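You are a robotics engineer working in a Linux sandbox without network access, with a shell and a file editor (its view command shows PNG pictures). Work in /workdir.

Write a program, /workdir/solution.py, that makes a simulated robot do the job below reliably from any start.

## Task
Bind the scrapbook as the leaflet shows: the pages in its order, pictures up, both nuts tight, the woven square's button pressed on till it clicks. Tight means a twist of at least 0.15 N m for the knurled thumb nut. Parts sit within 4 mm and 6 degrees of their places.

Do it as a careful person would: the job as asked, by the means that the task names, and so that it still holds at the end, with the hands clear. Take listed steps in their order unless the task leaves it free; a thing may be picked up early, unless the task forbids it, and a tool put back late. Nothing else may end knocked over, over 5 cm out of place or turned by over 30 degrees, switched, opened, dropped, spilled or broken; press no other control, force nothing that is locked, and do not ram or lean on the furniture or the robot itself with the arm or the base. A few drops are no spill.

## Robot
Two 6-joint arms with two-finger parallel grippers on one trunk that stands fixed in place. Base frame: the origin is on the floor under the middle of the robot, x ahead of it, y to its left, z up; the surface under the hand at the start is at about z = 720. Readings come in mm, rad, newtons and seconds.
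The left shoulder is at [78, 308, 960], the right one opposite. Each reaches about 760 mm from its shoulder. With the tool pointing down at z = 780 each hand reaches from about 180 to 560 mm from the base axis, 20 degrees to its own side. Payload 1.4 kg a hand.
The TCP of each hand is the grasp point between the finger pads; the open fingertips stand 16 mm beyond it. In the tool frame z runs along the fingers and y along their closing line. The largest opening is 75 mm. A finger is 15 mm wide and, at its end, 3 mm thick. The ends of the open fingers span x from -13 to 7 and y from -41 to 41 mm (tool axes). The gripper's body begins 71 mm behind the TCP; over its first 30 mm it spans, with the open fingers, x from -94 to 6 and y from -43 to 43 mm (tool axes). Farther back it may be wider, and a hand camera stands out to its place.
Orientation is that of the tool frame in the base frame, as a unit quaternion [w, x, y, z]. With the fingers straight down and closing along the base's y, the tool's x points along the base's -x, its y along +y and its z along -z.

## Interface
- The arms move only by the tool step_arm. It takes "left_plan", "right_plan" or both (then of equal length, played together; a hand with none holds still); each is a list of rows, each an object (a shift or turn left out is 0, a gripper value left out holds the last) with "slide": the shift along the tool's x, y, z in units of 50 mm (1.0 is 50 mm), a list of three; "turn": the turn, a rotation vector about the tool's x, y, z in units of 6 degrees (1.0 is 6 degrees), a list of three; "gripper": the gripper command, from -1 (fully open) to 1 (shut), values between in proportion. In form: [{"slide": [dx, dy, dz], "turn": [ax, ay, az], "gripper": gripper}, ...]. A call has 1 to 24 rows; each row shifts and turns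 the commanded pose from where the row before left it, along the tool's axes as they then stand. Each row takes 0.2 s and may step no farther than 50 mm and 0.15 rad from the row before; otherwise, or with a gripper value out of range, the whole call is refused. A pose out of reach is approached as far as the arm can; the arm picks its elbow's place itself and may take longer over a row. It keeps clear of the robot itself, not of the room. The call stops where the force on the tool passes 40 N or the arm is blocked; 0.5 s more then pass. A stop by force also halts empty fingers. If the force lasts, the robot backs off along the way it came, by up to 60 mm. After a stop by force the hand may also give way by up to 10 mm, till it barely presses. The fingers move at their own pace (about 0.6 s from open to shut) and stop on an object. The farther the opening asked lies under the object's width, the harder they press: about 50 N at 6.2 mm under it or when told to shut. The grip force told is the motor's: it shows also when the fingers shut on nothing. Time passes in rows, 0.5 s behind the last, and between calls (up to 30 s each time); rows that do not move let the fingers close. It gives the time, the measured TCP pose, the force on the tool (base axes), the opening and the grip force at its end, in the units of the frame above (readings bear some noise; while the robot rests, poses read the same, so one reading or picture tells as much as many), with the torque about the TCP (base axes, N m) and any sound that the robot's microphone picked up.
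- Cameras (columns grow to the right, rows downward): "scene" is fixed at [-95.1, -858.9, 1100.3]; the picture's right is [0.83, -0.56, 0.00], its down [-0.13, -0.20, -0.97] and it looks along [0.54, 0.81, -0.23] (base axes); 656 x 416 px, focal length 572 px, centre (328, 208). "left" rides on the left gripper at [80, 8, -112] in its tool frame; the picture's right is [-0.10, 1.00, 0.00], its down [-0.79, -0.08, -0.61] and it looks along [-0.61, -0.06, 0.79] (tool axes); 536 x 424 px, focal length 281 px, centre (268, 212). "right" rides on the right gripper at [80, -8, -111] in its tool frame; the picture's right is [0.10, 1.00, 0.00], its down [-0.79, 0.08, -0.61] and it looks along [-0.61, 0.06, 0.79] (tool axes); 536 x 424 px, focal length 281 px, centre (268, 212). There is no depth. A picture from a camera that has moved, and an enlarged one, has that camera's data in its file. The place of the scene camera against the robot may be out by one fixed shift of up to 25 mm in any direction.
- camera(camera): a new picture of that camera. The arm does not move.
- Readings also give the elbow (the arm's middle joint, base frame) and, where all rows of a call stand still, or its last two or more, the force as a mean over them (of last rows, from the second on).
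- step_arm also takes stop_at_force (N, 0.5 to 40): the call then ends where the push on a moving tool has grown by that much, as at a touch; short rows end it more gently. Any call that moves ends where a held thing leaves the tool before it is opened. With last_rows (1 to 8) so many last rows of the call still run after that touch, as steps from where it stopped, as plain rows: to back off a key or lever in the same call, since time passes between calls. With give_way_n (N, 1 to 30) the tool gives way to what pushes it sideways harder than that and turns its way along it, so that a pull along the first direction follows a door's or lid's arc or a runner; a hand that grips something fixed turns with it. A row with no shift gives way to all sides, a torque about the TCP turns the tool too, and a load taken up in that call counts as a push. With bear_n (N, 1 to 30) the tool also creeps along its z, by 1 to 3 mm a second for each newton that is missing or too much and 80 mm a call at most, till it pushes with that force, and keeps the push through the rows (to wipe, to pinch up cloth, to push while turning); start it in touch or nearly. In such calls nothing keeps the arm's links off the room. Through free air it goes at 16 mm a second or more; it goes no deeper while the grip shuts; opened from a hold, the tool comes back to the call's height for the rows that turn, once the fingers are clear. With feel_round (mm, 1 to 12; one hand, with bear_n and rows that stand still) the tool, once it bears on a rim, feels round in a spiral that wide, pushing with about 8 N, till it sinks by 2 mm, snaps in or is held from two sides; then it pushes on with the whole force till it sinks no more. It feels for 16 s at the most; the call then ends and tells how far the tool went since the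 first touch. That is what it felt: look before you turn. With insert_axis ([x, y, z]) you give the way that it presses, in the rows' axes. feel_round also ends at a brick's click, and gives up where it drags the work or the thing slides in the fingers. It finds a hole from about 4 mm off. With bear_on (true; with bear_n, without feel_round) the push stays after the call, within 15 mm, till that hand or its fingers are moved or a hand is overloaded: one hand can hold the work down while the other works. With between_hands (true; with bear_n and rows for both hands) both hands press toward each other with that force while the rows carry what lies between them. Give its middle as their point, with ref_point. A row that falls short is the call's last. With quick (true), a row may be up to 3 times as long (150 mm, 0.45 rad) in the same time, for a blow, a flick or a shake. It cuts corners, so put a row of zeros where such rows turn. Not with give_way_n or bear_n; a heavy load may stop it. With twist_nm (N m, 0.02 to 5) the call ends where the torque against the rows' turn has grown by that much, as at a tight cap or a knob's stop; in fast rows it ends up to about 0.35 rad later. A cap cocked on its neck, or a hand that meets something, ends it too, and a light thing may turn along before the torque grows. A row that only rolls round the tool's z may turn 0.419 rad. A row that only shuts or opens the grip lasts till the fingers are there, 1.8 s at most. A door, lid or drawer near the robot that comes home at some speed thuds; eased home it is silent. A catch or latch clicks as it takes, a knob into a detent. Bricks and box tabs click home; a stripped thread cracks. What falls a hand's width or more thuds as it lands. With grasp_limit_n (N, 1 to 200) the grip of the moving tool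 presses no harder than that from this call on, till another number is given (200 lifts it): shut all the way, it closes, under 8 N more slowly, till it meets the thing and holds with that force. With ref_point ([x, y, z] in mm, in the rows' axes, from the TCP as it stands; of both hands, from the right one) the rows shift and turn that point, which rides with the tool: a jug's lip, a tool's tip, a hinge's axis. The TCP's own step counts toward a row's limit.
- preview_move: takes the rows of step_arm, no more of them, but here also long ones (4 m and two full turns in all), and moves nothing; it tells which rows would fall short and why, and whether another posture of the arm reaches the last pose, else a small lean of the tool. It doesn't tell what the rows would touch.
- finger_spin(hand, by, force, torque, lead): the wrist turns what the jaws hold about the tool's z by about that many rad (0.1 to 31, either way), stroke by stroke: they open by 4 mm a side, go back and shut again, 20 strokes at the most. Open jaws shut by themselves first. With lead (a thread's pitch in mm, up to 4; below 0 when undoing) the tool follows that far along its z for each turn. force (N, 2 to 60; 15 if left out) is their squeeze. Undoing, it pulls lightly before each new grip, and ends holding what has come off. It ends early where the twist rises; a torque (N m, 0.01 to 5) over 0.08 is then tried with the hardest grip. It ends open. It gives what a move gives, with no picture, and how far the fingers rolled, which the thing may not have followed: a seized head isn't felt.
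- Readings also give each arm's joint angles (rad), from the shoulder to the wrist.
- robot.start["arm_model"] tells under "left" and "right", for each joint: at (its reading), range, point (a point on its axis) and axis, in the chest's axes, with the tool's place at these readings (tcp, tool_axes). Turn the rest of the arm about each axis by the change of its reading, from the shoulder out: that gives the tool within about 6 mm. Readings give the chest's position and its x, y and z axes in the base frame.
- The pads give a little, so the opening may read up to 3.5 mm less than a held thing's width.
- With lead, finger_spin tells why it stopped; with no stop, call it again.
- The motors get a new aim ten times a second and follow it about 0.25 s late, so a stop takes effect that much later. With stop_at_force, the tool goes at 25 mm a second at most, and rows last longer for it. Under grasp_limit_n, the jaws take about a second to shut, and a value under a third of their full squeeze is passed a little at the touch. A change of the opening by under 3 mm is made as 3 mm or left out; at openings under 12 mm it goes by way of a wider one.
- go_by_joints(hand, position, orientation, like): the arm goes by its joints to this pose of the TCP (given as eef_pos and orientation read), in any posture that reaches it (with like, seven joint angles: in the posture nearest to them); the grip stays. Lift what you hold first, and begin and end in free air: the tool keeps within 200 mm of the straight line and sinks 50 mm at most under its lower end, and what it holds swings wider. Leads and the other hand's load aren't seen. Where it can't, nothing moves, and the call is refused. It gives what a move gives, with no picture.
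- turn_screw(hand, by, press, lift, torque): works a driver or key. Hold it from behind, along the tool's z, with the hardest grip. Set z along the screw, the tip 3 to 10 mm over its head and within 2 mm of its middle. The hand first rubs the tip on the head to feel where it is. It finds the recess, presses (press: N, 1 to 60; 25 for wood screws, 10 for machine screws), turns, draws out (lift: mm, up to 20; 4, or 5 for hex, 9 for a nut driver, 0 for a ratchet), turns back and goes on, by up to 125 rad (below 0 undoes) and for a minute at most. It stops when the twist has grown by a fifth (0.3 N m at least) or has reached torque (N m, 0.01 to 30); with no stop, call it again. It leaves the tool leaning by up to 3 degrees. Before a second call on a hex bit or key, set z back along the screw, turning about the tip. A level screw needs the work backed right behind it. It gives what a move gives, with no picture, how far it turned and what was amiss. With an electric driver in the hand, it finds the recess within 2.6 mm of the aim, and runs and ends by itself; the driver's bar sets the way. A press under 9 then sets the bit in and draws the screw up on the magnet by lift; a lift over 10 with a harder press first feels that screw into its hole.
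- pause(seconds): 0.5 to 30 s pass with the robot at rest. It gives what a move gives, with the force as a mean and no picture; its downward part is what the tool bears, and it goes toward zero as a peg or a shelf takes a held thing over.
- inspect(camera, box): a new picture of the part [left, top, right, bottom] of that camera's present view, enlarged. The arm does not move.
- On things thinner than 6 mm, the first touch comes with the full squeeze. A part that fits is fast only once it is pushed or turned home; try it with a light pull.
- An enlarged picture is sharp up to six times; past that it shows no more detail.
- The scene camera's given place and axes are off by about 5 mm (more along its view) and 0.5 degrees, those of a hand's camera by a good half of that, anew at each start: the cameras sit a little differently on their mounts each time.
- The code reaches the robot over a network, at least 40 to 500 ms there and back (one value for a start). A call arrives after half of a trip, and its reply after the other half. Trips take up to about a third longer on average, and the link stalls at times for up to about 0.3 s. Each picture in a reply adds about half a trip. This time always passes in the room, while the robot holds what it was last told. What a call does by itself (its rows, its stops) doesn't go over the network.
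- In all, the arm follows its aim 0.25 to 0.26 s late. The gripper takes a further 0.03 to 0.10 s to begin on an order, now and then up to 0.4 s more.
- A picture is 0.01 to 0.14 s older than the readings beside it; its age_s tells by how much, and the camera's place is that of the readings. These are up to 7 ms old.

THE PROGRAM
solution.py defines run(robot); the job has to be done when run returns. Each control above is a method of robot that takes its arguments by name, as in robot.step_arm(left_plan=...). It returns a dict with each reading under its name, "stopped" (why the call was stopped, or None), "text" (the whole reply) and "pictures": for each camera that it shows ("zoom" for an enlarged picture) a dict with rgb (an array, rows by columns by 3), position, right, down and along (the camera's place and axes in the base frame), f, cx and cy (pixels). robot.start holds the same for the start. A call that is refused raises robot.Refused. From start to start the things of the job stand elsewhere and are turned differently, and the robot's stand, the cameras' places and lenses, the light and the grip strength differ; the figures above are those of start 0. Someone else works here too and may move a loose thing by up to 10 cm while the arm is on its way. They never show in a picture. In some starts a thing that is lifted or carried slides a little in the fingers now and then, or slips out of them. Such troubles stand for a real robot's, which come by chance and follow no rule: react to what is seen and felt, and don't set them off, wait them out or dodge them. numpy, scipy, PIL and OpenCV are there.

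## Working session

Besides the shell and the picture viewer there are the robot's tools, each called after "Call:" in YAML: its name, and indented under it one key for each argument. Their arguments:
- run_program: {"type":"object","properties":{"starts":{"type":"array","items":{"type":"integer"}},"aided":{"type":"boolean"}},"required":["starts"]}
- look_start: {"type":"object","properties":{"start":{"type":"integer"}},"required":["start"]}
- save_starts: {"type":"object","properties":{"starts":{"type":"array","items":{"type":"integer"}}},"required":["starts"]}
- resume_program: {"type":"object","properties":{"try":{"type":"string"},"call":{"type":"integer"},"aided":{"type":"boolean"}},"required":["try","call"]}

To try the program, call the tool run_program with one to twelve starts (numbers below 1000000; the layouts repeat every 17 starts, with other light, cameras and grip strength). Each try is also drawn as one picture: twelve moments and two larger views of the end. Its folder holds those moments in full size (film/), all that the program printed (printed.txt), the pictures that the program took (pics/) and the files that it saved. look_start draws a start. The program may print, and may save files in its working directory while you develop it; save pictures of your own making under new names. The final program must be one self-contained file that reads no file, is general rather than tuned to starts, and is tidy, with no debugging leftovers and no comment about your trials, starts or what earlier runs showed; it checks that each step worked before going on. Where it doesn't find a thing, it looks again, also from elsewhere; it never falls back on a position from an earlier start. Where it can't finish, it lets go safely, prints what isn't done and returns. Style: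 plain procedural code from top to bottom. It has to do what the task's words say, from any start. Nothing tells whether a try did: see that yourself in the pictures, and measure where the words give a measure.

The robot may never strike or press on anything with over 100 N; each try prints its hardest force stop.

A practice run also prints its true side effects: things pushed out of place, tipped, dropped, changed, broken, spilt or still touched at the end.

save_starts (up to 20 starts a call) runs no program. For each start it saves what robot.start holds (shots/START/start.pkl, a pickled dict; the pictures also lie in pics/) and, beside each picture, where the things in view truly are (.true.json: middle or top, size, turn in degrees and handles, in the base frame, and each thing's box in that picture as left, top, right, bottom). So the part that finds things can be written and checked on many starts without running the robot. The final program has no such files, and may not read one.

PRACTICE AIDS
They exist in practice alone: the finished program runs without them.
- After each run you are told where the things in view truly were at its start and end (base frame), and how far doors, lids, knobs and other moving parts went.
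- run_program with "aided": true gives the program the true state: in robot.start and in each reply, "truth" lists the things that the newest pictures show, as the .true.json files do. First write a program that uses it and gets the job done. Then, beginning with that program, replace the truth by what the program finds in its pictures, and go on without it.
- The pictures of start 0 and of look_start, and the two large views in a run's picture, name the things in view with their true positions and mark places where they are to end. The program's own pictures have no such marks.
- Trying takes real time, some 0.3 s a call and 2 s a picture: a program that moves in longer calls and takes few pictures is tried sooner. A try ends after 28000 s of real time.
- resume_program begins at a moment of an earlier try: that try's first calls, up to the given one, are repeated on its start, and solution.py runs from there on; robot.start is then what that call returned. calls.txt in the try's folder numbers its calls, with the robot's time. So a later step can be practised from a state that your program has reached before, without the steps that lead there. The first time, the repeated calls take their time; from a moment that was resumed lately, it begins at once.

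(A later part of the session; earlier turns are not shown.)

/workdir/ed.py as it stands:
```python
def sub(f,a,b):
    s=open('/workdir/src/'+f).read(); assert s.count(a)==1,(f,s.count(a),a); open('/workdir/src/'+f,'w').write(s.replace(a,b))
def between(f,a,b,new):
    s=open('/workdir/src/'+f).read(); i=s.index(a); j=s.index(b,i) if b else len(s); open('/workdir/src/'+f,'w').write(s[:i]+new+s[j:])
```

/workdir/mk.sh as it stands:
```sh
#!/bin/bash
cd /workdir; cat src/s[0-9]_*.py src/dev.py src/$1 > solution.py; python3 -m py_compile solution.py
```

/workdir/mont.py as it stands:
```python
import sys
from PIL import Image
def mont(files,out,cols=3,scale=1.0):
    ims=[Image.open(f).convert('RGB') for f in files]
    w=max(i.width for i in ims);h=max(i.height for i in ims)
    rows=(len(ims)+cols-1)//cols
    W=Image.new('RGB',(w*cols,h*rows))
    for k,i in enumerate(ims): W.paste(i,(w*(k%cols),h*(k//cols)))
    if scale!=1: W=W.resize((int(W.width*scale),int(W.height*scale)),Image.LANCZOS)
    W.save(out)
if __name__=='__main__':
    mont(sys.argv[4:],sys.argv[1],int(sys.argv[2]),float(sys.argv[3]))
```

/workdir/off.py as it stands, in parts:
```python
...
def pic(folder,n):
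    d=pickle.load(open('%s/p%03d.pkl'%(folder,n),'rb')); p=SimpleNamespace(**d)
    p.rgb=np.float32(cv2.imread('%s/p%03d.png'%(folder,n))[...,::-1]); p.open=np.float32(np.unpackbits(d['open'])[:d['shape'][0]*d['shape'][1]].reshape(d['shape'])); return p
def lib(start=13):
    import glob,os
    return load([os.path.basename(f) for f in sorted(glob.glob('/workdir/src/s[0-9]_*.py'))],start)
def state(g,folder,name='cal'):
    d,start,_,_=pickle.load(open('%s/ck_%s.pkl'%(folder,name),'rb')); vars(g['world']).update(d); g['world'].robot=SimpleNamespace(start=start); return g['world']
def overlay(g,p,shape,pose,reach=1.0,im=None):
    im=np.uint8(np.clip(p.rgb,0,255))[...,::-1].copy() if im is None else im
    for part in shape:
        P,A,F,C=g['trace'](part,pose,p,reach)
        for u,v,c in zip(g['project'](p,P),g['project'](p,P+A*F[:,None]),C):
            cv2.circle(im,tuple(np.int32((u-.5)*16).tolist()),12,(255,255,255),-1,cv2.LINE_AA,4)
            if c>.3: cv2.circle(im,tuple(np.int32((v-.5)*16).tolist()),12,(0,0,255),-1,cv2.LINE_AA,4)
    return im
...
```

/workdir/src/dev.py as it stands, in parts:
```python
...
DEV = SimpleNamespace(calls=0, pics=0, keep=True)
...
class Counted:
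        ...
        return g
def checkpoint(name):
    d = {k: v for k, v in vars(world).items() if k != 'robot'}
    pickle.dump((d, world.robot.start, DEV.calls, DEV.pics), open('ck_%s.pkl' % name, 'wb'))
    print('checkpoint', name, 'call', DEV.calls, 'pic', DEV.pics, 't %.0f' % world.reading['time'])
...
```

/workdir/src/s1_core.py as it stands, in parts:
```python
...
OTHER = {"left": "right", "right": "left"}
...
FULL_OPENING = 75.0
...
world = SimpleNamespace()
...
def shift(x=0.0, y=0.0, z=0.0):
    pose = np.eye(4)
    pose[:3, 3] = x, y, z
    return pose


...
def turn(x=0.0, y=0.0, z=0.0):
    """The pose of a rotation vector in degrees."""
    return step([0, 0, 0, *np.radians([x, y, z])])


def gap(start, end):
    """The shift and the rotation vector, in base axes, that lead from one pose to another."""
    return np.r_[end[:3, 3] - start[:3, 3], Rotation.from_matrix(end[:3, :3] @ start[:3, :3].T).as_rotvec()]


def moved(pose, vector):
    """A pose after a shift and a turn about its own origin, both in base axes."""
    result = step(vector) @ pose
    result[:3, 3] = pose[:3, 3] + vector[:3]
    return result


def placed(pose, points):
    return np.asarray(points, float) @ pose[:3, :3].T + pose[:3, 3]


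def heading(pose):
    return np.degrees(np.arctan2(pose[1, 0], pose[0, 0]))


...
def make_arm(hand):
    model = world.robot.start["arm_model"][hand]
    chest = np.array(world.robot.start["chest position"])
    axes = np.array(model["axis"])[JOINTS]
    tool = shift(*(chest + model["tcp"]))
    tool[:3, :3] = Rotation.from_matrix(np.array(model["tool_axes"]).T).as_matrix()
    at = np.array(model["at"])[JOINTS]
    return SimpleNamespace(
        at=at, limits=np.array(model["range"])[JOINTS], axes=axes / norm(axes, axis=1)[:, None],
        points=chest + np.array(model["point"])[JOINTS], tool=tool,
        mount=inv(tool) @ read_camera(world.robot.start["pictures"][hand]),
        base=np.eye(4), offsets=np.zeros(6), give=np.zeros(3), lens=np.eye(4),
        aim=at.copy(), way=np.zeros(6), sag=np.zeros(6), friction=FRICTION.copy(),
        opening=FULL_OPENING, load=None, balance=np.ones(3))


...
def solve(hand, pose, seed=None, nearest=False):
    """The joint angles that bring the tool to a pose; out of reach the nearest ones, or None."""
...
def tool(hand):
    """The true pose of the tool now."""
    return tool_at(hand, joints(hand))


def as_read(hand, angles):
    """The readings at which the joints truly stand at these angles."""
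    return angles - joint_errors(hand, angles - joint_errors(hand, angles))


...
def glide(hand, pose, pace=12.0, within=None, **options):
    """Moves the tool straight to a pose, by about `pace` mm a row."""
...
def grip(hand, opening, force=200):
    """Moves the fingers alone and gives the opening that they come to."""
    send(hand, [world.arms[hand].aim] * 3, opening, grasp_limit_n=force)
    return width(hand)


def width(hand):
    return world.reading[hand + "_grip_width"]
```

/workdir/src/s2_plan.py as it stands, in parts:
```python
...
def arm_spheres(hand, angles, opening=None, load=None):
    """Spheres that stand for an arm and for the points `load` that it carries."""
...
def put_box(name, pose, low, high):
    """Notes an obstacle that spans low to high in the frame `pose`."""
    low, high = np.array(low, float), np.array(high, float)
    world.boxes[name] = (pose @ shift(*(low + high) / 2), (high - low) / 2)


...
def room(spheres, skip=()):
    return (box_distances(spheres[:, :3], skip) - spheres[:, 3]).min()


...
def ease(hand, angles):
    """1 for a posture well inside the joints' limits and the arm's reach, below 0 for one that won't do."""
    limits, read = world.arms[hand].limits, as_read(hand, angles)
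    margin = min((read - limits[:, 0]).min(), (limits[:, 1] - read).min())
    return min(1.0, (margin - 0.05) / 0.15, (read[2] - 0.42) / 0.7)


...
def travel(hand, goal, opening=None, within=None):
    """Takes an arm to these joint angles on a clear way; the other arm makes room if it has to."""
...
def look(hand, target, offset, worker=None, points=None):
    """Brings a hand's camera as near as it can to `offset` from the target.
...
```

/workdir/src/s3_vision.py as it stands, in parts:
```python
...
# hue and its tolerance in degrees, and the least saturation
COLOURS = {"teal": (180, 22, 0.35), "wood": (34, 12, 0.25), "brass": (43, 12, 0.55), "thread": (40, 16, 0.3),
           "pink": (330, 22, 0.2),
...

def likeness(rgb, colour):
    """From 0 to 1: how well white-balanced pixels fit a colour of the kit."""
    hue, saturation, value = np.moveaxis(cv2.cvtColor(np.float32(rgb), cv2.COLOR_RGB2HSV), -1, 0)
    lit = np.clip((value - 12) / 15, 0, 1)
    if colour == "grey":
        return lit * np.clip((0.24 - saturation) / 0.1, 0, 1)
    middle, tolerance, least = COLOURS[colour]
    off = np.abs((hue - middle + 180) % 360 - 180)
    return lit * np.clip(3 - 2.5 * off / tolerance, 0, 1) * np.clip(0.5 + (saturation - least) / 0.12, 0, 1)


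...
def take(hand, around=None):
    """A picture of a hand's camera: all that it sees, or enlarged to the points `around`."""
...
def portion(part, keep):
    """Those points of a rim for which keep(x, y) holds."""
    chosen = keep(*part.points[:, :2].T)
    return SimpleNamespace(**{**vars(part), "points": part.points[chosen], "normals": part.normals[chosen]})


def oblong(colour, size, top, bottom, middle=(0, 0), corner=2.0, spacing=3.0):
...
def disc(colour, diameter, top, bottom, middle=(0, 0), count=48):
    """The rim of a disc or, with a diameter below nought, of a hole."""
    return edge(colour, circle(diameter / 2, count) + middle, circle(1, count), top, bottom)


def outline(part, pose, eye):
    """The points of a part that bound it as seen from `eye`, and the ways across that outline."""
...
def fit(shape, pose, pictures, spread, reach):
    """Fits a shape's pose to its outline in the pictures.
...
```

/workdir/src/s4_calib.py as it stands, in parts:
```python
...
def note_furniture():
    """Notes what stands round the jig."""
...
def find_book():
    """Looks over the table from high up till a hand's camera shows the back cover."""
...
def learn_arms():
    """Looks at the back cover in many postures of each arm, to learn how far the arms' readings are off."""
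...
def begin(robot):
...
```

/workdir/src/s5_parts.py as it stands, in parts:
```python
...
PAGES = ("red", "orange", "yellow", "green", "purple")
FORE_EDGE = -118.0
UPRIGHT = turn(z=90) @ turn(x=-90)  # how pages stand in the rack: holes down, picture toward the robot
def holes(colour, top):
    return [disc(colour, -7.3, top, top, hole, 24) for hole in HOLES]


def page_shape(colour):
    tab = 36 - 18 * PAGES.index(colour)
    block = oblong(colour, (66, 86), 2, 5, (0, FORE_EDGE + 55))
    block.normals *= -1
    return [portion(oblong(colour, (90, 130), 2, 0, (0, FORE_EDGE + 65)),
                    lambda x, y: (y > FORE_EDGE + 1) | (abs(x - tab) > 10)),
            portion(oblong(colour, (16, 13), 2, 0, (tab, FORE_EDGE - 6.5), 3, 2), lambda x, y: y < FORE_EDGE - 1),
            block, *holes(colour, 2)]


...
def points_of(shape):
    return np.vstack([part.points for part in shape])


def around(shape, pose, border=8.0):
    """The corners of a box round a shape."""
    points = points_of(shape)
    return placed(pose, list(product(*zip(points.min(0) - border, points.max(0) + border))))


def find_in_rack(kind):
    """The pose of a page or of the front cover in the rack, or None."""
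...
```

```bash
cd /workdir && python3 - <<'E'
import ed
ed.between('s3_vision.py','COLOURS = {','def likeness','''COLOURS = {"teal": (180, 24, 0.3), "wood": (36, 13, 0.2), "brass": (42, 13, 0.45), "thread": (40, 16, 0.3),
           "pink": (322, 35, 0.13), "red": (359, 13, 0.45), "orange": (26, 12, 0.42), "yellow": (49, 13, 0.35),
           "green": (118, 35, 0.25), "purple": (267, 25, 0.25)}


''')
ed.sub('s1_core.py','load=None, balance','held=None, load=None, balance')
E
cat > src/s6_hold.py <<'E'
# ---------------------------------------------------------------- holding a part under the other hand's eye

def note_held(hand, kind, pose):
    """Notes where in the hand a part is."""
    arm = world.arms[hand]
    arm.held = inv(tool(hand)) @ pose
    arm.load = placed(arm.held, points_of(SHAPES[kind])[::4])


def holding(hand, pose):
    """The tool's pose at which the held part has this pose."""
    return pose @ inv(world.arms[hand].held)


def watch(hand, offset, worker, points):
    """Sets a camera up to watch the points on the book, and finds how far its pose is off."""
    if not look(hand, points.mean(0), np.array(offset), worker, points):
        return False
    take(hand)
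    picture = take(hand, around(BOOK, world.book, 3))
    seen, share = fit(BOOK, world.book, [picture], (3, 3, 3, 0.6, 0.6, 0.6), 4)
    world.correction = world.book @ inv(seen)
    print("watch", hand, "eye", (inv(world.book) @ picture.pose)[:3, 3].round(), "share %.2f" % share, gap(world.book, seen) * [1, 1, 1, 57, 57, 57])
    return share > 0.2


def observe(hand, shape, pose, spread, reach):
    """A part's pose near `pose` as the watching camera shows it, and the share of its outline that is seen."""
    picture = take(hand, around(shape, pose, 4 + reach))
    picture.pose = world.correction @ picture.pose
    return fit(shape, pose, [picture], spread, reach)


def measure(hand, kind, reach):
    """The pose of the held part as the other hand's camera shows it, or None."""
    spread = np.array([1, 1, 1, 0.7, 0.7, 0.7]) * reach
    pose, share = observe(OTHER[hand], SHAPES[kind], tool(hand) @ world.arms[hand].held, spread, reach)
    print("  seen %.2f" % share, gap(np.eye(4), inv(world.book @ SPINE) @ pose) * [1, 1, 1, 57.3, 57.3, 57.3], "moved", gap(tool(hand) @ world.arms[hand].held, pose)[:3])
    if share < 0.3:
        return None
    note_held(hand, kind, pose)
    return pose


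def miss(pose, goal, spots):
    """How far the farthest of a part's spots lies beside its goal."""
    return norm((placed(pose, spots) - placed(goal, spots))[:, :2], axis=1).max()


def thread_on(hand, kind, seat, spots, sink):
    """Lowers the held part from the pose `seat`, where its holes meet the tips, by `sink` mm onto them."""
    for attempt in range(8):
        above = shift(z=3.5) @ seat
        for _ in range(4):
            glide(hand, holding(hand, above), 3, within=0.6)
            pose = measure(hand, kind, 2.5)
            if pose is None:
                return False
            if miss(pose, above, spots) < 0.7:
                break
        held = world.arms[hand].held
        glide(hand, holding(hand, shift(z=-sink) @ seat), 1.5)
        pose = measure(hand, kind, sink)
        print("  down", attempt, np.array(world.reading[hand + "_contact_force"]))
        if pose is None:
            return False
        if pose[2, 3] < seat[2, 3] - sink / 2:
            return True
    return False

E
cat > src/s7_pages.py <<'E'
# ---------------------------------------------------------------- pages

HOLE_SPOTS = np.c_[HOLES, [0, 0]]
ALONG_PAGE = turn(x=-90) @ turn(z=180)
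PAGE_GRIP = shift(-3, -100, 2.5) @ ALONG_PAGE
PAGE_TILT = 28


def on_spine(height, tilt=0):
    """The pose of a part on the posts."""
    return world.book @ SPINE @ shift(z=height) @ turn(x=-tilt)


def laying_down():
    """Poses of the open right hand that let a page's fore edge slide off its lower finger, and take it away."""
    return [world.book @ shift(-3, y, world.stack + z) @ turn(x=-tilt) @ ALONG_PAGE @ shift(0, FULL_OPENING / 2, -16)
            for y, z, tilt in ((-52, 9, 50), (-94, 6, 58), (-100, 70, 58))]


def draw_page(colour):
    """Takes a page out of the rack with the right hand and holds it beside the rack."""
    page = find_in_rack(colour)
    if page is None:
        return False
    page = shift(*page[:3, 3]) @ turn(z=heading(world.book)) @ UPRIGHT
    grasp = page @ PAGE_GRIP
    over = solve("right", shift(z=66) @ grasp)
    if not travel("right", over, 32, within=1.5) or not glide("right", grasp, 8, within=1.5):
        return False
    print("grip", grip("right", 0), gap(tool("right"), grasp))
    note_held("right", colour, page)
    glide("right", shift(z=64) @ grasp, 6)
    glide("right", moved(grasp, np.r_[world.book[:3, :3] @ [0, 115, 75], 0, 0, 0]), 10)
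    return width("right") > 1.5


def bind_page(colour):
    shape, seat = SHAPES[colour], on_spine(TIP, PAGE_TILT)
    worker = np.vstack([arm_spheres("right", solve("right", pose), FULL_OPENING) for pose in (seat @ PAGE_GRIP, *laying_down()[:1])])
    if not draw_page(colour):
        return False
    if not watch("left", (-30, 140, 190), worker, placed(seat, HOLE_SPOTS)):
        return False
    if not travel("right", solve("right", holding("right", shift(z=35) @ seat))):
        return False
    glide("right", holding("right", shift(z=16) @ seat), 6, within=1.5)
    print("width", width("right"))
    if measure("right", colour, 8) is None or not thread_on("right", colour, seat, HOLE_SPOTS, 8):
        return False
    grip("right", FULL_OPENING)
    world.arms["right"].load = None
    for pose in laying_down():
        take("left")
        glide("right", pose, 6)
    pose, share = observe("left", shape, on_spine(world.stack), (1, 1, 3, 2, 2, 1), 4)
    print("laid", share, gap(on_spine(world.stack), pose) * [1, 1, 1, 57, 57, 57])
    world.stack += 2
    return True

E
cat > src/t_page.py <<'E'
def run(robot):
    begin(Counted(robot)); world.stack = 0; DEV.keep = False
    print('book', find_book(), learn_arms(), world.book[:3,3], heading(world.book), np.sqrt((world.misses**2).mean(0)))
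    checkpoint('cal'); DEV.keep = True
    print(bind_page('red'))
E
cat > an12.py <<'E'
from off import *
g=lib(); globals().update(g); world.robot.go_by_joints=lambda **k:world.robot.start
begin(world.robot); world.margin=14
LAY=[(395,-133),(345,-83),(495,-33),(395,67),(445,-83),(445,67),(495,17),(495,-83)]
for b in LAY:
    world.book=shift(*b,738); note_furniture(); out=''
    for st in (0,20):
        world.stack=st
        for pose in [on_spine(TIP-8,28)@PAGE_GRIP]+laying_down():
            q=solve('right',pose); out+=' %.1f/%.0f'%(ease('right',q),room(arm_spheres('right',q,75),('jig','loose things'))) if q is not None else ' None'
    out+=' | pick'
    for x in (-95,73):
        gr=world.book@shift(x,-225,0)@UPRIGHT@PAGE_GRIP
        for pose in (gr,shift(z=66)@gr,shift(0,115,75)@gr):
            q=solve('right',pose); out+=' %.1f/%.0f'%(ease('right',q),room(arm_spheres('right',q,32),('pages',))) if q is not None else ' None'
    print(b,out)
E
python3 an12.py
```

```text
(395, -133)  1.0/-11 1.0/20 1.0/7 1.0/8 1.0/-11 1.0/33 1.0/14 1.0/13 | pick 1.0/77 1.0/100 1.0/103 1.0/77 1.0/114 1.0/130
(345, -83)  1.0/-11 1.0/20 1.0/7 1.0/8 1.0/-11 1.0/33 1.0/14 1.0/13 | pick 1.0/31 1.0/54 1.0/59 1.0/77 1.0/114 1.0/130
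(495, -33)  1.0/-11 1.0/20 1.0/7 1.0/8 1.0/-11 1.0/33 1.0/14 0.9/13 | pick 1.0/77 1.0/114 1.0/157 0.3/77 None None
(395, 67)  1.0/-11 1.0/20 1.0/7 1.0/8 1.0/-11 1.0/33 1.0/14 1.0/13 | pick 1.0/77 1.0/100 1.0/103 1.0/77 1.0/114 None
(445, -83)  1.0/-11 1.0/20 1.0/7 1.0/8 1.0/-11 1.0/33 1.0/14 1.0/13 | pick 1.0/77 1.0/114 1.0/151 1.0/77 0.9/114 0.2/130
(445, 67)  1.0/-11 1.0/20 1.0/7 1.0/8 1.0/-11 1.0/33 1.0/14 1.0/13 | pick 1.0/77 1.0/114 1.0/151 0.7/77 -0.1/114 None
(495, 17)  1.0/-11 1.0/20 1.0/7 0.9/8 1.0/-11 1.0/33 1.0/14 0.8/13 | pick 1.0/77 1.0/114 1.0/157 None None None
(495, -83)  1.0/-11 1.0/20 1.0/7 1.0/8 1.0/-11 1.0/33 1.0/14 1.0/13 | pick 1.0/77 1.0/114 1.0/157 0.4/77 None None
```

```bash
cd /workdir
cat > an12.py <<'E'
from off import *
g=lib(); globals().update(g); world.robot.go_by_joints=lambda **k:world.robot.start
begin(world.robot); world.margin=14
LAY=[(395,-133),(345,-83),(495,-33),(395,67),(445,67),(495,17),(495,-83)]
print(world.arms['right'].points)
def E(pose,op=None,skip=()):
    q=solve('right',pose)
    if q is None: return ' --'
    return ' %.2f'%as_read('right',q)[2]+('' if op is None else '/%.1f/%.0f'%(ease('right',q),room(arm_spheres('right',q,op),skip)))
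for lean,gx in ((0,-3),(15,-3),(25,-3),(35,-3),(25,-20)):
  print('lean',lean,gx)
  G=shift(gx,-100,2.5)@turn(z=-lean)@ALONG_PAGE
  for b in LAY:
    world.book=shift(*b,738); note_furniture(); put_box('pages',world.book,(-100,-270,0),(115,-180,119)); out=''
    out+=E(on_spine(TIP-8,28)@G,5,('jig','loose things'))
    for x in (-95,31,73):
        gr=world.book@shift(x,-225,0)@UPRIGHT@G; out+=' | '+E(gr,32,('pages',))+E(shift(z=30)@gr)+E(shift(z=60)@gr)
    print('  ',b,out)
E
python3 an12.py
```

```text
[[  60.1 -300.2  919.1]
 [  76.8 -311.2  960. ]
 [ 168.4 -371.5 1200.1]
 [ 378.9 -510.1 1189.3]
 [ 412.8 -532.5 1115.9]
 [ 380.1 -511.3 1080. ]]
lean 0 -3
   (395, -133)  1.83/1.0/1 |  2.38/1.0/77 2.31 2.23 |  1.82/1.0/77 1.76 1.69 |  1.59/1.0/77 1.53 1.45
   (345, -83)  2.17/1.0/1 |  2.56/1.0/31 2.48 2.39 |  2.06/1.0/77 1.99 1.92 |  1.85/1.0/77 1.79 1.72
   (495, -33)  1.34/1.0/1 |  1.90/1.0/77 1.84 1.77 |  1.13/1.0/77 1.05 0.94 |  0.64/0.3/77 0.42 --
   (395, 67)  1.88/1.0/1 |  2.12/1.0/77 2.06 1.99 |  1.58/1.0/77 1.52 1.44 |  1.33/1.0/77 1.26 1.18
   (445, 67)  1.61/1.0/1 |  1.93/1.0/77 1.87 1.80 |  1.28/1.0/77 1.21 1.12 |  0.93/0.7/77 0.83 0.69
   (495, 17)  1.33/1.0/1 |  1.83/1.0/77 1.76 1.69 |  1.02/0.9/77 0.94 0.81 |  -- -- --
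   (495, -83)  1.29/1.0/1 |  1.94/1.0/77 1.88 1.81 |  1.18/1.0/77 1.11 1.00 |  0.73/0.4/77 0.59 --
lean 15 -3
   (395, -133)  2.23/1.0/1 |  2.32/1.0/50 2.25 2.17 |  1.77/1.0/50 1.70 1.63 |  1.53/1.0/50 1.47 1.39
   (345, -83)  2.51/1.0/1 |  2.55/1.0/31 2.47 2.37 |  2.05/1.0/50 1.98 1.91 |  1.85/1.0/50 1.79 1.71
   (495, -33)  1.79/1.0/1 |  1.94/1.0/50 1.88 1.80 |  1.18/1.0/50 1.10 0.99 |  0.73/0.4/50 0.57 --
   (395, 67)  2.15/1.0/1 |  2.26/1.0/50 2.19 2.11 |  1.71/1.0/50 1.65 1.57 |  1.48/1.0/50 1.41 1.33
   (445, 67)  1.93/1.0/1 |  2.07/1.0/50 2.00 1.93 |  1.43/1.0/50 1.36 1.27 |  1.12/1.0/50 1.04 0.92
   (495, 17)  1.75/1.0/1 |  1.91/1.0/50 1.85 1.77 |  1.14/1.0/50 1.06 0.95 |  0.66/0.3/50 0.45 --
   (495, -83)  1.78/1.0/1 |  1.94/1.0/50 1.87 1.80 |  1.17/1.0/50 1.09 0.99 |  0.72/0.4/50 0.56 --
lean 25 -3
   (395, -133)  2.45/1.0/1 |  2.26/0.3/28 2.20 2.12 |  1.71/1.0/28 1.65 1.57 |  1.48/1.0/28 1.41 1.33
   (345, -83)  2.68/1.0/1 |  2.52/1.0/28 2.44 2.35 |  2.03/1.0/28 1.96 1.89 |  1.82/1.0/28 1.76 1.69
   (495, -33)  1.99/1.0/1 |  1.95/1.0/28 1.89 1.81 |  1.19/1.0/28 1.11 1.01 |  0.75/0.5/28 0.60 --
   (395, 67)  2.29/1.0/1 |  2.34/1.0/28 2.27 2.19 |  1.79/1.0/28 1.72 1.65 |  1.55/1.0/28 1.49 1.41
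   (445, 67)  2.08/1.0/1 |  2.14/1.0/28 2.08 2.00 |  1.50/1.0/28 1.44 1.36 |  1.21/1.0/28 1.14 1.04
   (495, 17)  1.94/1.0/1 |  1.95/1.0/28 1.89 1.81 |  1.19/1.0/28 1.11 1.01 |  0.75/0.5/28 0.60 --
   (495, -83)  2.01/1.0/1 |  1.91/1.0/28 1.85 1.78 |  1.14/1.0/28 1.06 0.96 |  0.66/0.3/28 0.48 --
lean 35 -3
   (395, -133)  2.61/1.0/1 |  2.19/-0.8/4 2.13 2.06 |  1.64/0.4/4 1.58 1.51 |  1.40/0.6/4 1.34 1.25
   (345, -83)  2.82/1.0/-3 |  2.47/0.1/4 2.40 2.32 |  1.99/1.0/4 1.93 1.86 |  1.79/1.0/4 1.73 1.66
   (495, -33)  2.14/1.0/1 |  1.94/1.0/4 1.88 1.81 |  1.18/1.0/4 1.11 1.01 |  0.73/0.4/4 0.59 --
   (395, 67)  2.39/1.0/1 |  2.41/1.0/4 2.34 2.26 |  1.84/1.0/4 1.79 1.71 |  1.61/1.0/4 1.55 1.48
   (445, 67)  2.19/1.0/1 |  2.20/1.0/4 2.14 2.07 |  1.56/1.0/4 1.50 1.43 |  1.28/1.0/4 1.21 1.12
   (495, 17)  2.08/1.0/1 |  1.98/1.0/4 1.92 1.85 |  1.22/1.0/4 1.15 1.06 |  0.80/0.5/4 0.68 0.45
   (495, -83)  2.18/1.0/1 |  1.87/1.0/4 1.82 1.75 |  1.09/1.0/4 1.01 0.90 |  0.55/-0.0/4 -- --
lean 25 -20
   (395, -133)  2.52/1.0/1 |  2.23/-0.2/28 2.16 2.08 |  1.68/0.8/28 1.62 1.54 |  1.44/1.0/28 1.38 1.29
   (345, -83)  2.75/1.0/-10 |  2.49/0.7/28 2.42 2.33 |  2.00/1.0/28 1.94 1.87 |  1.80/1.0/28 1.74 1.67
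   (495, -33)  2.07/1.0/1 |  1.94/1.0/28 1.88 1.80 |  1.18/1.0/28 1.10 1.00 |  0.73/0.4/28 0.58 --
   (395, 67)  2.35/1.0/1 |  2.36/1.0/28 2.29 2.21 |  1.80/1.0/28 1.74 1.67 |  1.57/1.0/28 1.51 1.43
   (445, 67)  2.15/1.0/1 |  2.16/1.0/28 2.09 2.02 |  1.52/1.0/28 1.46 1.38 |  1.23/1.0/28 1.16 1.06
   (495, 17)  2.02/1.0/1 |  1.95/1.0/28 1.89 1.82 |  1.20/1.0/28 1.12 1.02 |  0.76/0.5/28 0.61 --
   (495, -83)  2.09/1.0/1 |  1.89/1.0/28 1.83 1.76 |  1.12/1.0/28 1.04 0.92 |  0.61/0.3/28 0.36 --
```

```bash
cd /workdir && python3 - <<'E'
import ed
ed.sub('s7_pages.py','PAGE_GRIP = shift(-3, -100, 2.5) @ ALONG_PAGE\nPAGE_TILT = 28','PAGE_GRIP = shift(-5, -100, 2.5) @ turn(z=-17) @ ALONG_PAGE\nPAGE_TILT = 29')
ed.between('s7_pages.py','    over = solve','def bind_page','''    over = solve("right", shift(z=60) @ about(grasp, [0, 0, 0], world.book @ turn(y=-10) @ inv(world.book)))
    if over is None or not travel("right", over, 32, within=1.5) or not glide("right", grasp, 8, within=1.5):
        return False
    print("grip", grip("right", 0), gap(tool("right"), grasp))
    note_held("right", colour, page)
    start = tool("right")
    glide("right", shift(z=27) @ start, 4)
    print("lifted", width("right"), world.reading["right_contact_force"])
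    glide("right", about(shift(z=32) @ start, [0, 0, -166], world.book @ turn(x=36) @ inv(world.book)), 12)
    return width("right") > 1.5


''')
ed.sub('s7_pages.py','HOLE_SPOTS, 8)','HOLE_SPOTS, 7)')
ed.sub('s1_core.py','def placed(','''def about(pose, pivot, rotation):
    """A pose after a rotation, in base axes, about one of its own points."""
    result = rotation @ pose
    result[:3, 3] += placed(pose, pivot) - placed(result, pivot)
    return result


def placed(''')
E
./mk.sh t_page.py
```

```text
(no output)
```

Call:
run_program:
  starts: [0,12]

```text
start 0: the program ran to its end; ended at 350 s after 208 calls; force stops 0; side effects: sb page0 is still touched; picture: runs/017_start0/film.png
truly, at the start (base frame, mm): red scrapbook page middle [466.0, -358.0, 797.0], turned 180.0 degrees; spine spacer middle [435.0, 170.0, 735.0], turned -91.0 degrees; orange scrapbook page middle [298.0, -358.0, 797.0], turned 180.0 degrees; spine spacer middle [435.0, 126.0, 735.0], turned -90.0 degrees; yellow scrapbook page middle [382.0, -358.0, 797.0], turned 180.0 degrees; spine spacer middle [435.0, 82.0, 735.0], turned -89.0 degrees; green scrapbook page middle [424.0, -358.0, 797.0], turned -180.0 degrees; spine spacer middle [435.0, 38.0, 735.0], turned -91.0 degrees; purple scrapbook page middle [340.0, -358.0, 797.0], turned -180.0 degrees; spine spacer middle [435.0, -6.0, 735.0], turned -90.0 degrees; scrapbook front cover middle [505.0, -358.0, 792.0], turned 180.0 degrees; woven square middle [320.0, 147.0, 737.0], turned -86.0 degrees; wooden button middle [560.0, 172.0, 725.0], turned -17.0 degrees; knurled thumb nut middle [311.0, -205.0, 726.0], turned 41.0 degrees; yellow bead middle [280.0, -563.0, 727.0], turned 0.0 degrees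; yellow bead middle [280.0, -613.0, 727.0], turned 0.0 degrees
truly, at the end (base frame, mm): red scrapbook page middle [394.0, -130.0, 807.0], turned -90.0 degrees; spine spacer middle [435.0, 170.0, 735.0], turned -91.0 degrees; orange scrapbook page middle [298.0, -358.0, 797.0], turned 180.0 degrees; spine spacer middle [435.0, 126.0, 735.0], turned -90.0 degrees; yellow scrapbook page middle [382.0, -358.0, 797.0], turned 180.0 degrees; spine spacer middle [435.0, 82.0, 735.0], turned -89.0 degrees; green scrapbook page middle [424.0, -358.0, 797.0], turned -180.0 degrees; spine spacer middle [435.0, 38.0, 735.0], turned -91.0 degrees; purple scrapbook page middle [340.0, -358.0, 797.0], turned -180.0 degrees; spine spacer middle [435.0, -6.0, 735.0], turned -90.0 degrees; scrapbook front cover middle [505.0, -358.0, 792.0], turned 180.0 degrees; woven square middle [320.0, 147.0, 737.0], turned -86.0 degrees; wooden button middle [560.0, 172.0, 725.0], turned -17.0 degrees; knurled thumb nut middle [311.0, -205.0, 726.0], turned 41.0 degrees; knurled thumb nut middle [476.0, -212.0, 726.0], turned -25.0 degrees; scrapbook back cover middle [395.0, -132.0, 759.0], turned -90.0 degrees
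35]
grip 3.9 [0.55 0.47 0.35 0.   0.   0.  ]
lifted 3.9 [-0.3, -0.5, -1.3]
watch left eye [-28. 179. 237.] share 0.85 [-0.45 -0.34 -0.71 -0.37 -0.05 -0.15]
width 3.9
  seen 0.69 [  4.    -5.91  57.97 -28.14   0.74  -0.24] moved [ 4.03 -5.18  3.22]
  seen 0.71 [  0.61  -0.94  41.41 -29.45  -0.53  -0.19] moved [ 0.17 -0.57 -0.68]
  seen 0.69 [  0.02   0.05  41.76 -29.07  -0.09   0.05] moved [ 0.03 -0.09 -0.8 ]
  seen 0.70 [  0.54   1.96  38.84 -28.19  -0.74   0.21] moved [-0.41  1.65  1.28]
  down 0 [-1.1  1.7  2.9]
  seen 0.71 [ -0.79  -0.51  40.72 -29.28   0.02   0.  ] moved [-0.23  0.13 -0.6 ]
  seen 0.71 [ -0.72   0.08  41.79 -28.95   0.19   0.01] moved [-0.17  0.05 -0.4 ]
  seen 0.69 [  0.4   -0.1   42.45 -28.88  -0.2   -0.02] moved [-0.1   0.17 -0.43]
  seen 0.70 [  1.29   2.04  39.04 -28.01  -0.52   0.07] moved [ 0.99 -0.6   1.66]
  down 1 [-1.1 -0.2  3.1]
  seen 0.69 [ -0.67  -0.44  41.17 -29.19   0.38   0.16] moved [ 0.08 -1.17 -1.64]
  seen 0.71 [ -0.19  -0.5   42.1  -29.18  -0.     0.19] moved [ 0.3   0.04 -0.2 ]
  seen 0.72 [  1.19   1.55  39.12 -28.35  -0.04   0.03] moved [0.25 0.53 1.35]
  down 2 [ 0.5 -1.7  2.8]
  seen 0.71 [ -0.69   0.24  41.98 -28.93   0.16  -0.02] moved [-0.42  0.34 -0.9 ]
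  seen 0.70 [ -0.26  -0.05  42.64 -29.09   0.     0.13] moved [-0.18 -0.87 -0.08]
  seen 0.69 [  0.58   2.49  38.49 -28.03  -0.56   0.16] moved [0.48 0.7  1.  ]
  down 3 [ 1.2 -1.1  2.3]
  seen 0.69 [ -0.94   0.8   41.72 -28.76   0.47   0.19] moved [-0.28  0.37 -0.89]
  seen 0.70 [ -0.13   0.11  42.85 -29.05  -0.01   0.02] moved [-0.24  0.19  0.48]
  seen 0.69 [  0.37   2.25  38.7  -28.09  -0.69   0.3 ] moved [-0.28  0.64  0.63]
  down 4 [0.3 0.5 1.8]
  seen 0.69 [  1.43  -0.75  41.24 -29.24  -0.15  -0.23] moved [-0.08 -0.11 -0.42]
  seen 0.69 [ -0.68  -0.17  41.75 -29.03   0.2    0.07] moved [-0.06 -0.12 -1.03]
  seen 0.69 [  0.02  -0.29  42.06 -29.02  -0.17   0.01] moved [0.02 0.1  0.02]
  seen 0.72 [  1.13   0.92  38.76 -28.37  -0.8    0.01] moved [ 0.75 -0.43  1.2 ]
  down 5 [-0.3 -1.5  3.5]
  seen 0.70 [  0.99  -0.76  41.24 -29.12  -0.24  -0.17] moved [ 0.16 -1.23 -0.83]
  seen 0.70 [  0.26  -0.58  42.2  -28.99   0.01  -0.09] moved [ 0.18 -0.16 -0.44]
  seen 0.69 [ -0.31   0.42  37.75 -28.61  -0.17   0.15] moved [-0.11  0.5   1.18]
  down 6 [-1.8 -1.7  1.6]
  seen 0.70 [  0.17  -0.28  41.47 -29.17   0.12  -0.08] moved [-0.09  0.37 -0.57]
  seen 0.69 [ -0.61   1.97  39.22 -28.12  -0.5    0.29] moved [-0.09  0.26  0.95]
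  down 7 [-0.8 -1.5  2.7]
False

start 12: the program ran to its end; ended at 226 s after 153 calls; force stops 0; side effects: none; picture: runs/017_start12/film.png
truly, at the start (base frame, mm): red scrapbook page middle [566.0, -208.0, 797.0], turned 180.0 degrees; spine spacer middle [535.0, 320.0, 735.0], turned -91.0 degrees; orange scrapbook page middle [398.0, -208.0, 797.0], turned 180.0 degrees; spine spacer middle [535.0, 276.0, 735.0], turned -90.0 degrees; yellow scrapbook page middle [482.0, -208.0, 797.0], turned 180.0 degrees; spine spacer middle [535.0, 232.0, 735.0], turned -89.0 degrees; green scrapbook page middle [524.0, -208.0, 797.0], turned -180.0 degrees; spine spacer middle [535.0, 188.0, 735.0], turned -91.0 degrees; purple scrapbook page middle [440.0, -208.0, 797.0], turned -180.0 degrees; spine spacer middle [535.0, 144.0, 735.0], turned -90.0 degrees; scrapbook front cover middle [605.0, -208.0, 792.0], turned 180.0 degrees; woven square middle [416.0, 297.0, 737.0], turned -94.0 degrees; wooden button middle [450.0, 189.0, 725.0], turned 65.0 degrees; knurled thumb nut middle [344.0, 124.0, 726.0], turned 32.0 degrees; knurled thumb nut middle [351.0, -96.0, 726.0], turned 84.0 degrees; yellow bead middle [380.0, -513.0, 727.0], turned 0.0 degrees
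truly, at the end (base frame, mm): red scrapbook page middle [495.0, 9.0, 742.0], turned -90.0 degrees; spine spacer middle [535.0, 320.0, 735.0], turned -91.0 degrees; orange scrapbook page middle [398.0, -208.0, 797.0], turned 180.0 degrees; spine spacer middle [535.0, 276.0, 735.0], turned -90.0 degrees; yellow scrapbook page middle [482.0, -208.0, 797.0], turned 180.0 degrees; spine spacer middle [535.0, 232.0, 735.0], turned -89.0 degrees; green scrapbook page middle [524.0, -208.0, 797.0], turned -180.0 degrees; spine spacer middle [535.0, 188.0, 735.0], turned -91.0 degrees; purple scrapbook page middle [440.0, -208.0, 797.0], turned -180.0 degrees; spine spacer middle [535.0, 144.0, 735.0], turned -90.0 degrees; scrapbook front cover middle [605.0, -208.0, 792.0], turned 180.0 degrees; woven square middle [416.0, 297.0, 737.0], turned -94.0 degrees; wooden button middle [450.0, 189.0, 725.0], turned 65.0 degrees; knurled thumb nut middle [344.0, 124.0, 726.0], turned 32.0 degrees; knurled thumb nut middle [351.0, -96.0, 726.0], turned 84.0 degrees; scrapbook back cover middle [495.0, 17.0, 756.0], turned -90.0 degrees
book True True [489.23  17.29 738.  ] 0.041253436370840474 [0.9  1.15 0.56 0.85 0.44 0.72]
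checkpoint cal call 72 pic 38 t 135
red score 0.91 share 0.61 [  70.48 -224.35   -1.88]
grip 3.7 [-2.3  -1.15  1.63  0.    0.01  0.  ]
lifted 3.7 [0.5, -0.3, -0.8]
watch left eye [-64. 185. 220.] share 0.73 [-1.78 -0.66  0.17 -0.61 -0.51 -0.33]
width 3.7
  seen 0.48 [ -3.31   1.55  64.58 -30.03   8.63  -2.64] moved [-2.06  0.55  9.7 ]
  seen 0.59 [  0.07   3.15  40.8  -28.46  -1.06   0.97] moved [ 0.86  0.49 -4.49]
  seen 0.62 [  0.4    0.5   43.96 -28.58  -2.45   0.7 ] moved [ 0.4  -0.71 -0.08]
  seen 0.62 [  0.52  -0.19  42.09 -28.18  -2.     0.82] moved [ 0.19 -0.66 -1.38]
  seen 0.61 [ -0.04  -1.14  40.89 -28.31  -0.9    0.7 ] moved [-0.32 -0.79 -1.62]
  seen 0.62 [  0.91  -0.93  36.59 -27.98  -1.41   0.43] moved [ 0.72 -1.16  0.38]
  down 0 [-2.5  0.5  2.3]
  seen 0.63 [ -0.92  -1.64  38.14 -29.36   0.63  -0.05] moved [-0.03 -1.16 -1.92]
  seen 0.61 [  0.16  -1.9   40.95 -29.31  -0.69   0.14] moved [-0.9   1.21 -0.34]
  seen 0.64 [  1.27  -2.06  42.39 -29.32   0.24  -0.22] moved [ 0.46 -0.15  0.62]
  seen 0.63 [  1.95  -1.26  42.74 -28.88  -0.21  -0.3 ] moved [ 1.24 -1.26  0.52]
  seen 0.68 [  0.76  -0.75  34.22 -28.92   0.29  -0.29] moved [ 0.51 -0.2   0.  ]
  down 1 [-1.4 -0.3  0.3]
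laid 0.6875 [-0.52 -0.54  2.18  2.16 -0.85  1.13]
True
```

```bash
cd /workdir && cat >> off.py <<'E'
def show(ims,cols,out='/tmp/m.png',size=(536,424)):
    ims=[cv2.resize(i if i.dtype==np.uint8 else np.uint8(np.clip(i,0,255))[...,::-1],size) for i in ims]
    while len(ims)%cols: ims.append(0*ims[0])
    cv2.imwrite(out,np.vstack([np.hstack(ims[i:i+cols]) for i in range(0,len(ims),cols)]))
E
python3 - <<'E'
import ed
ed.sub('dev.py',"def checkpoint(","""_fit = fit
def fit(shape, pose, pictures, spread, reach):
    out = _fit(shape, pose, pictures, spread, reach)
    if DEV.keep and hasattr(pictures[0], 'n'):
        pickle.dump((shape, pose, [p.pose for p in pictures], spread, reach, out), open('f%03d.pkl' % pictures[0].n, 'wb'))
    return out
def checkpoint(""")
E
ls runs/017_start0/p*.png | wc -l; ls runs/017_start12/p*.png | tr '\n' ' '; python3 mont.py /tmp/m.png 3 1 runs/017_start0/p0{45,46,47}.png $(ls runs/017_start12/p*.png | tail -5 | sed -n '1p;2p;5p')
```

```text
30
runs/017_start12/p039.png runs/017_start12/p040.png runs/017_start12/p041.png runs/017_start12/p042.png runs/017_start12/p043.png runs/017_start12/p044.png runs/017_start12/p045.png runs/017_start12/p046.png runs/017_start12/p047.png runs/017_start12/p048.png runs/017_start12/p049.png runs/017_start12/p050.png runs/017_start12/p051.png runs/017_start12/p052.png runs/017_start12/p053.png runs/017_start12/p054.png runs/017_start12/p055.png runs/017_start12/p056.png runs/017_start12/p057.png 
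```

View /tmp/m.png

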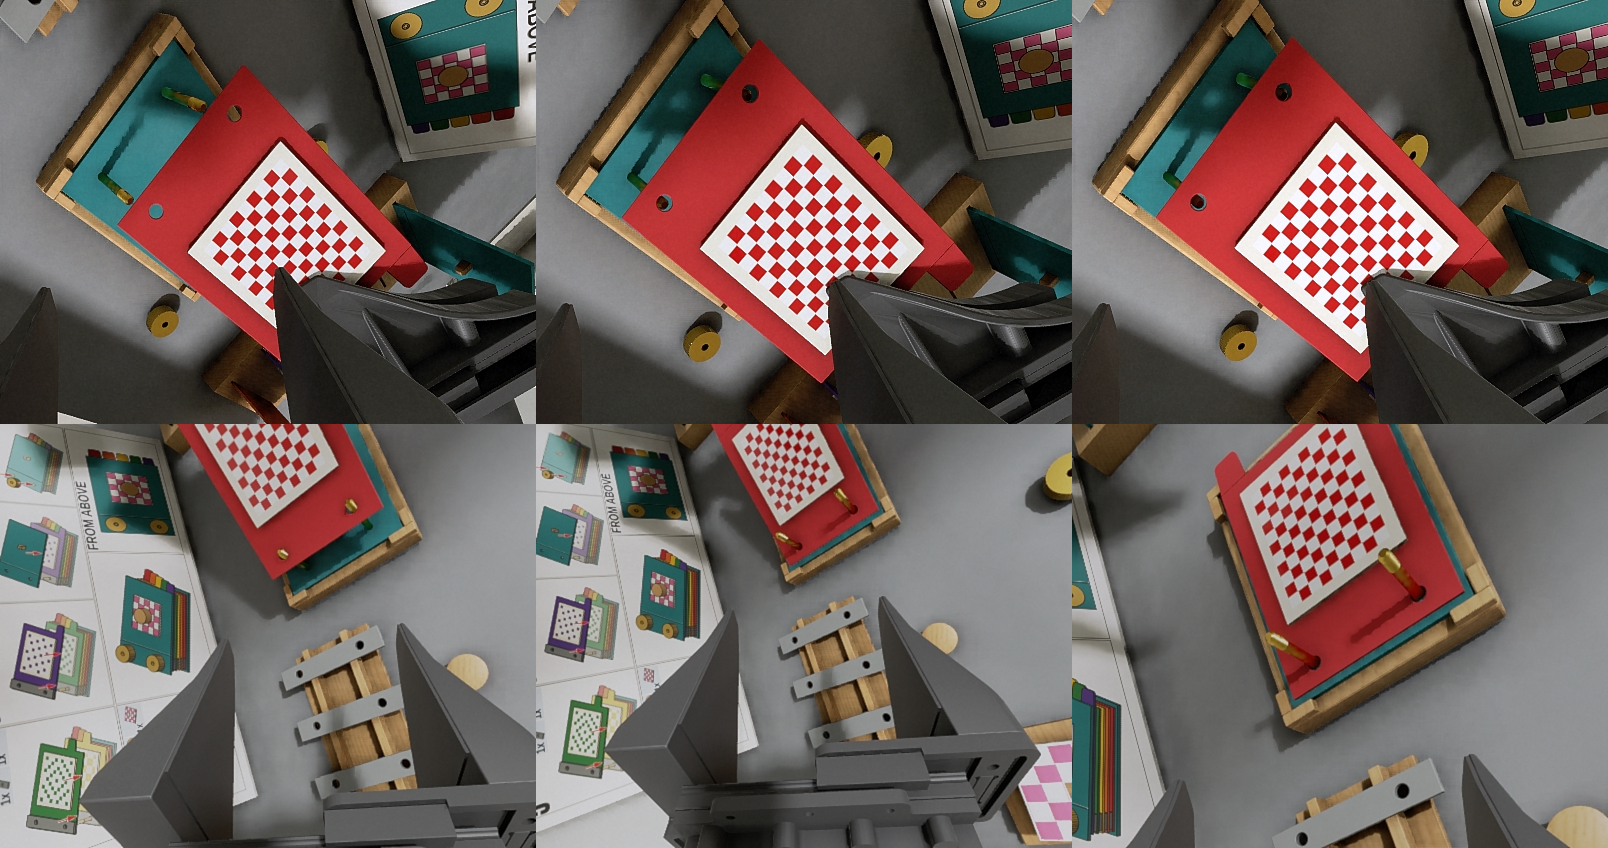

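```bash
cd /workdir && cat >> off.py <<'E'
def bundle(g,model,v,S,P,its=4,reach=1.2,spread=(8,8,8,3,3,3)):
    """fit dimensions v of model(v) to pictures S with poses P"""
    v=np.array(v,float); outline=g['outline']
    for it in range(its):
        sh=model(v); A=[];b=[]; alt=[model(v+1e-3*np.eye(len(v))[j]) for j in range(len(v))]; shares=[]
        for i,p in enumerate(S):
            P[i],share=g['fit'](sh,P[i],[p],spread,reach); shares.append(share); rows=[];F=[];C=[]
            for k,part in enumerate(sh):
                pts,ac=outline(part,P[i],p.pose[:3,3]); t=g['trace'](part,P[i],p,reach)
                if not len(t[0]): continue
                idx=[np.abs(pts-q).sum(1).argmin() for q in t[0]]
                d=[((outline(m[k],P[i],p.pose[:3,3])[0]-pts)*ac).sum(1)[idx]/1e-3 if len(m[k].points)==len(pts) else np.zeros(len(idx)) for m in alt]
                rows.append(np.c_[np.array(d).T,t[1],np.cross(t[0]-P[i][:3,3],t[1])]);F.append(t[2]);C.append(t[3])
            R=np.vstack(rows);F=np.concatenate(F);C=np.concatenate(C); w=np.sqrt(C/(1+(F/(reach/2))**2)**2)
            R=R*w[:,None];F=F*w; Q,_=np.linalg.qr(R[:,-6:]); A.append(R[:,:-6]-Q@(Q.T@R[:,:-6])); b.append(F-Q@(Q.T@F))
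        A=np.vstack(A);b=np.concatenate(b); v=v+np.linalg.solve(A.T@A+.3*np.eye(len(v)),A.T@b)
    print(v,'rms %.3f share %.2f'%(b.std(),np.mean(shares))); return v
E
cat > an13.py <<'E'
from off import *
g=lib(); globals().update(g)
S=[];P=[];ims=[]
for f,ns,hs in (('runs/017_start0',(45,46,47,48),(58,41,41,39)),('runs/017_start12',(51,52,53,57),(42,42,34,0))):
    w=state(g,f); p=pic(f,ns[0]-(1 if ns[0]==45 else 9)); 
    seen,_=fit(BOOK,w.book,[p],(3,3,3,.6,.6,.6),4); C=w.book@inv(seen)
    for n,h in zip(ns,hs):
        p=pic(f,n); p.pose=C@p.pose; q=on_spine(h,29 if h else 0)
        q,sh=fit(SHAPES['red'],q,[p],(8,8,8,5,5,5),8); q,sh=fit(SHAPES['red'],q,[p],(3,3,3,3,3,3),2); p.pose=inv(w.book@SPINE)@p.pose; q=inv(w.book@SPINE)@q; S.append(p);P.append(q)
def model(v):
    fore,spine,b0,b1,bw,hd,hx=v
    block=oblong('red',(bw,b1-b0),2,5,(0,(b0+b1)/2),spacing=3.1); block.normals*=-1
    return [portion(oblong('red',(90,spine-fore),2,0,(0,(spine+fore)/2),spacing=3.1),lambda x,y:(y>fore+1)|(x<25)),block]+[disc('red',-hd,2,0,(s*hx,0),24) for s in (-1,1)]
v=bundle(g,model,[-118,12,-106,-20,66,7.3,28],S,P,6,2.0); v=bundle(g,model,v,S,P,4,.8)
for q in P: print(gap(np.eye(4),q)*[1,1,1,57,57,57])
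show([overlay(g,S[i],model(v),P[i]) for i in (0,3,7)],3)
E
python3 an13.py
```

```text
[-114.29   10.78 -103.76  -24.16   66.16    6.53   27.99] rms 0.160 share 0.90
[-114.39   10.74 -103.85  -24.16   66.17    6.56   27.99] rms 0.102 share 0.90
[  4.11  -5.    56.73 -28.24   0.19  -0.15]
[  0.63   0.2   40.64 -29.37  -0.63  -0.15]
[  0.09   1.18  40.96 -29.01  -0.06   0.02]
[  0.47   3.19  38.49 -27.92  -0.7    0.26]
[  1.49  -1.61  41.01 -29.46  -0.53  -0.18]
[  2.16  -0.88  41.31 -29.07  -1.03  -0.23]
[  0.84   0.03  33.31 -28.83  -0.14  -0.27]
[-0.21  0.47  2.2   0.53  0.12  0.39]
```

View /tmp/m.png

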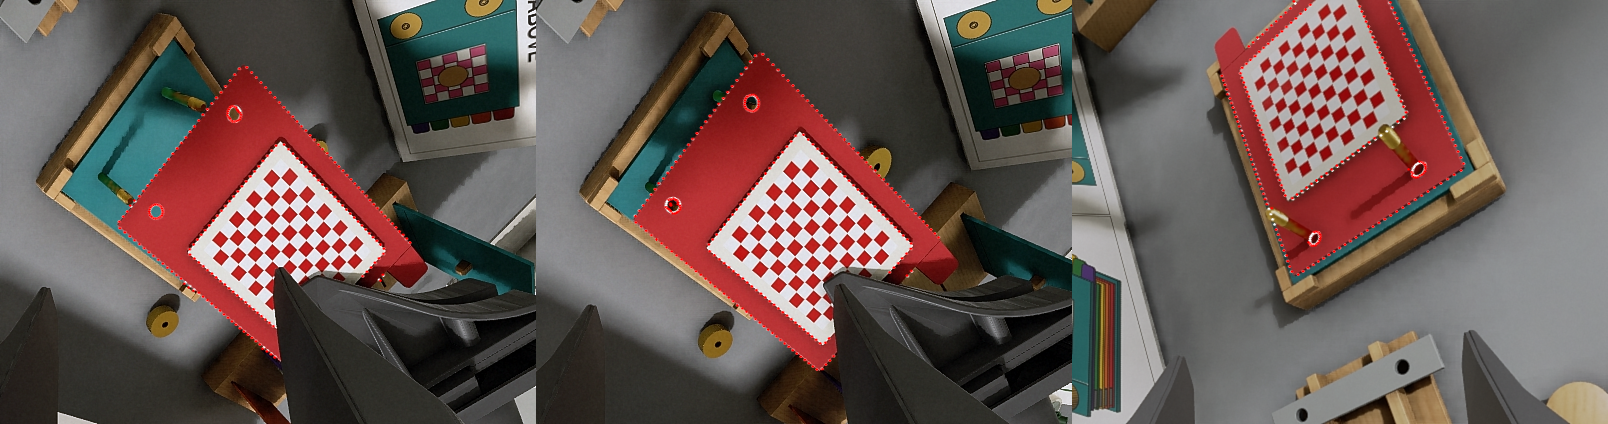

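```bash
cd /workdir && python3 - <<'E'
import ed
ed.sub('s5_parts.py','FORE_EDGE = -118.0','FORE_EDGE = -114.4')
ed.sub('s5_parts.py','disc(colour, -7.3, top, top, hole, 24)','disc(colour, -6.6, top, 0, hole, 24)')
ed.sub('s5_parts.py','(66, 86), 2, 5, (0, FORE_EDGE + 55)','(66.2, 79.7), 2, 5, (0, -64)')
ed.sub('s5_parts.py','(90, 130), 2, 0, (0, FORE_EDGE + 65)','(90, 125.1), 2, 0, (0, FORE_EDGE + 62.55)')
ed.sub('s5_parts.py','(16, 13), 2, 0, (tab, FORE_EDGE - 6.5)','(16, 18), 2, 0, (tab, FORE_EDGE - 9)')
E
cat > an12.py <<'E'
from off import *
g=lib(); globals().update(g); world.robot.go_by_joints=lambda **k:world.robot.start
begin(world.robot); world.margin=14
LAY=[(395,-133),(345,-83),(395,67),(445,67),(495,17),(495,-83)]
X={'orange':-95,'purple':-53,'yellow':-11,'green':31}
def setup(b):
    world.book=shift(*b,738); note_furniture(); world.boxes.pop('pages'); world.boxes.pop('loose things')
    for c,x in X.items():
        P=world.book@shift(x,-225,-1)@UPRIGHT; put_box(c,P,(-45,-114.4,0),(45,11,5)); t=36-18*PAGES.index(c); put_box(c+'t',P,(t-8,-132.4,0),(t+8,-114,2))
    put_box('cover',world.book@shift(116,-225,2.3)@UPRIGHT,(-48,-119,0),(48,14,3))
for flip,lean,gx,gy in [(f,l,gx,gy) for f in (0,1) for l,gx in ((-15,0),(0,0),(17,0),(30,0),(30,-20),(45,-20)) for gy in (100,75)]:
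  G=shift(gx,-gy,2.5)@turn(z=-lean)@ALONG_PAGE@turn(z=180*flip); out=''
  for b in LAY:
    setup(b); best='--'
    for t in range(10,34):
        q=solve('right',on_spine(TIP-6,t)@G)
        if q is not None and ease('right',q)>.2 and room(arm_spheres('right',q,5),('posts',))>2: best=t; break
    e=[]
    for x in (-95,73):
        q=solve('right',world.book@shift(x,-225,-1)@UPRIGHT@G)
        e.append('--' if q is None else '%.1f'%ease('right',q)+('' if room(arm_spheres('right',q,32),list(X)+[c+'t' for c in X])>8 else '!'))
    out+=' | %s %s'%(best,','.join(e))
  print(flip,lean,gx,gy,out)
E
python3 an12.py
```

```text
Traceback (most recent call last):
  File "/workdir/an12.py", line 14, in <module>
    setup(b); best='--'
    ~~~~~^^^
  File "/workdir/an12.py", line 7, in setup
    world.book=shift(*b,738); note_furniture(); world.boxes.pop('pages'); world.boxes.pop('loose things')
                                                                          ~~~~~~~~~~~~~~~^^^^^^^^^^^^^^^^
KeyError: 'loose things'
```

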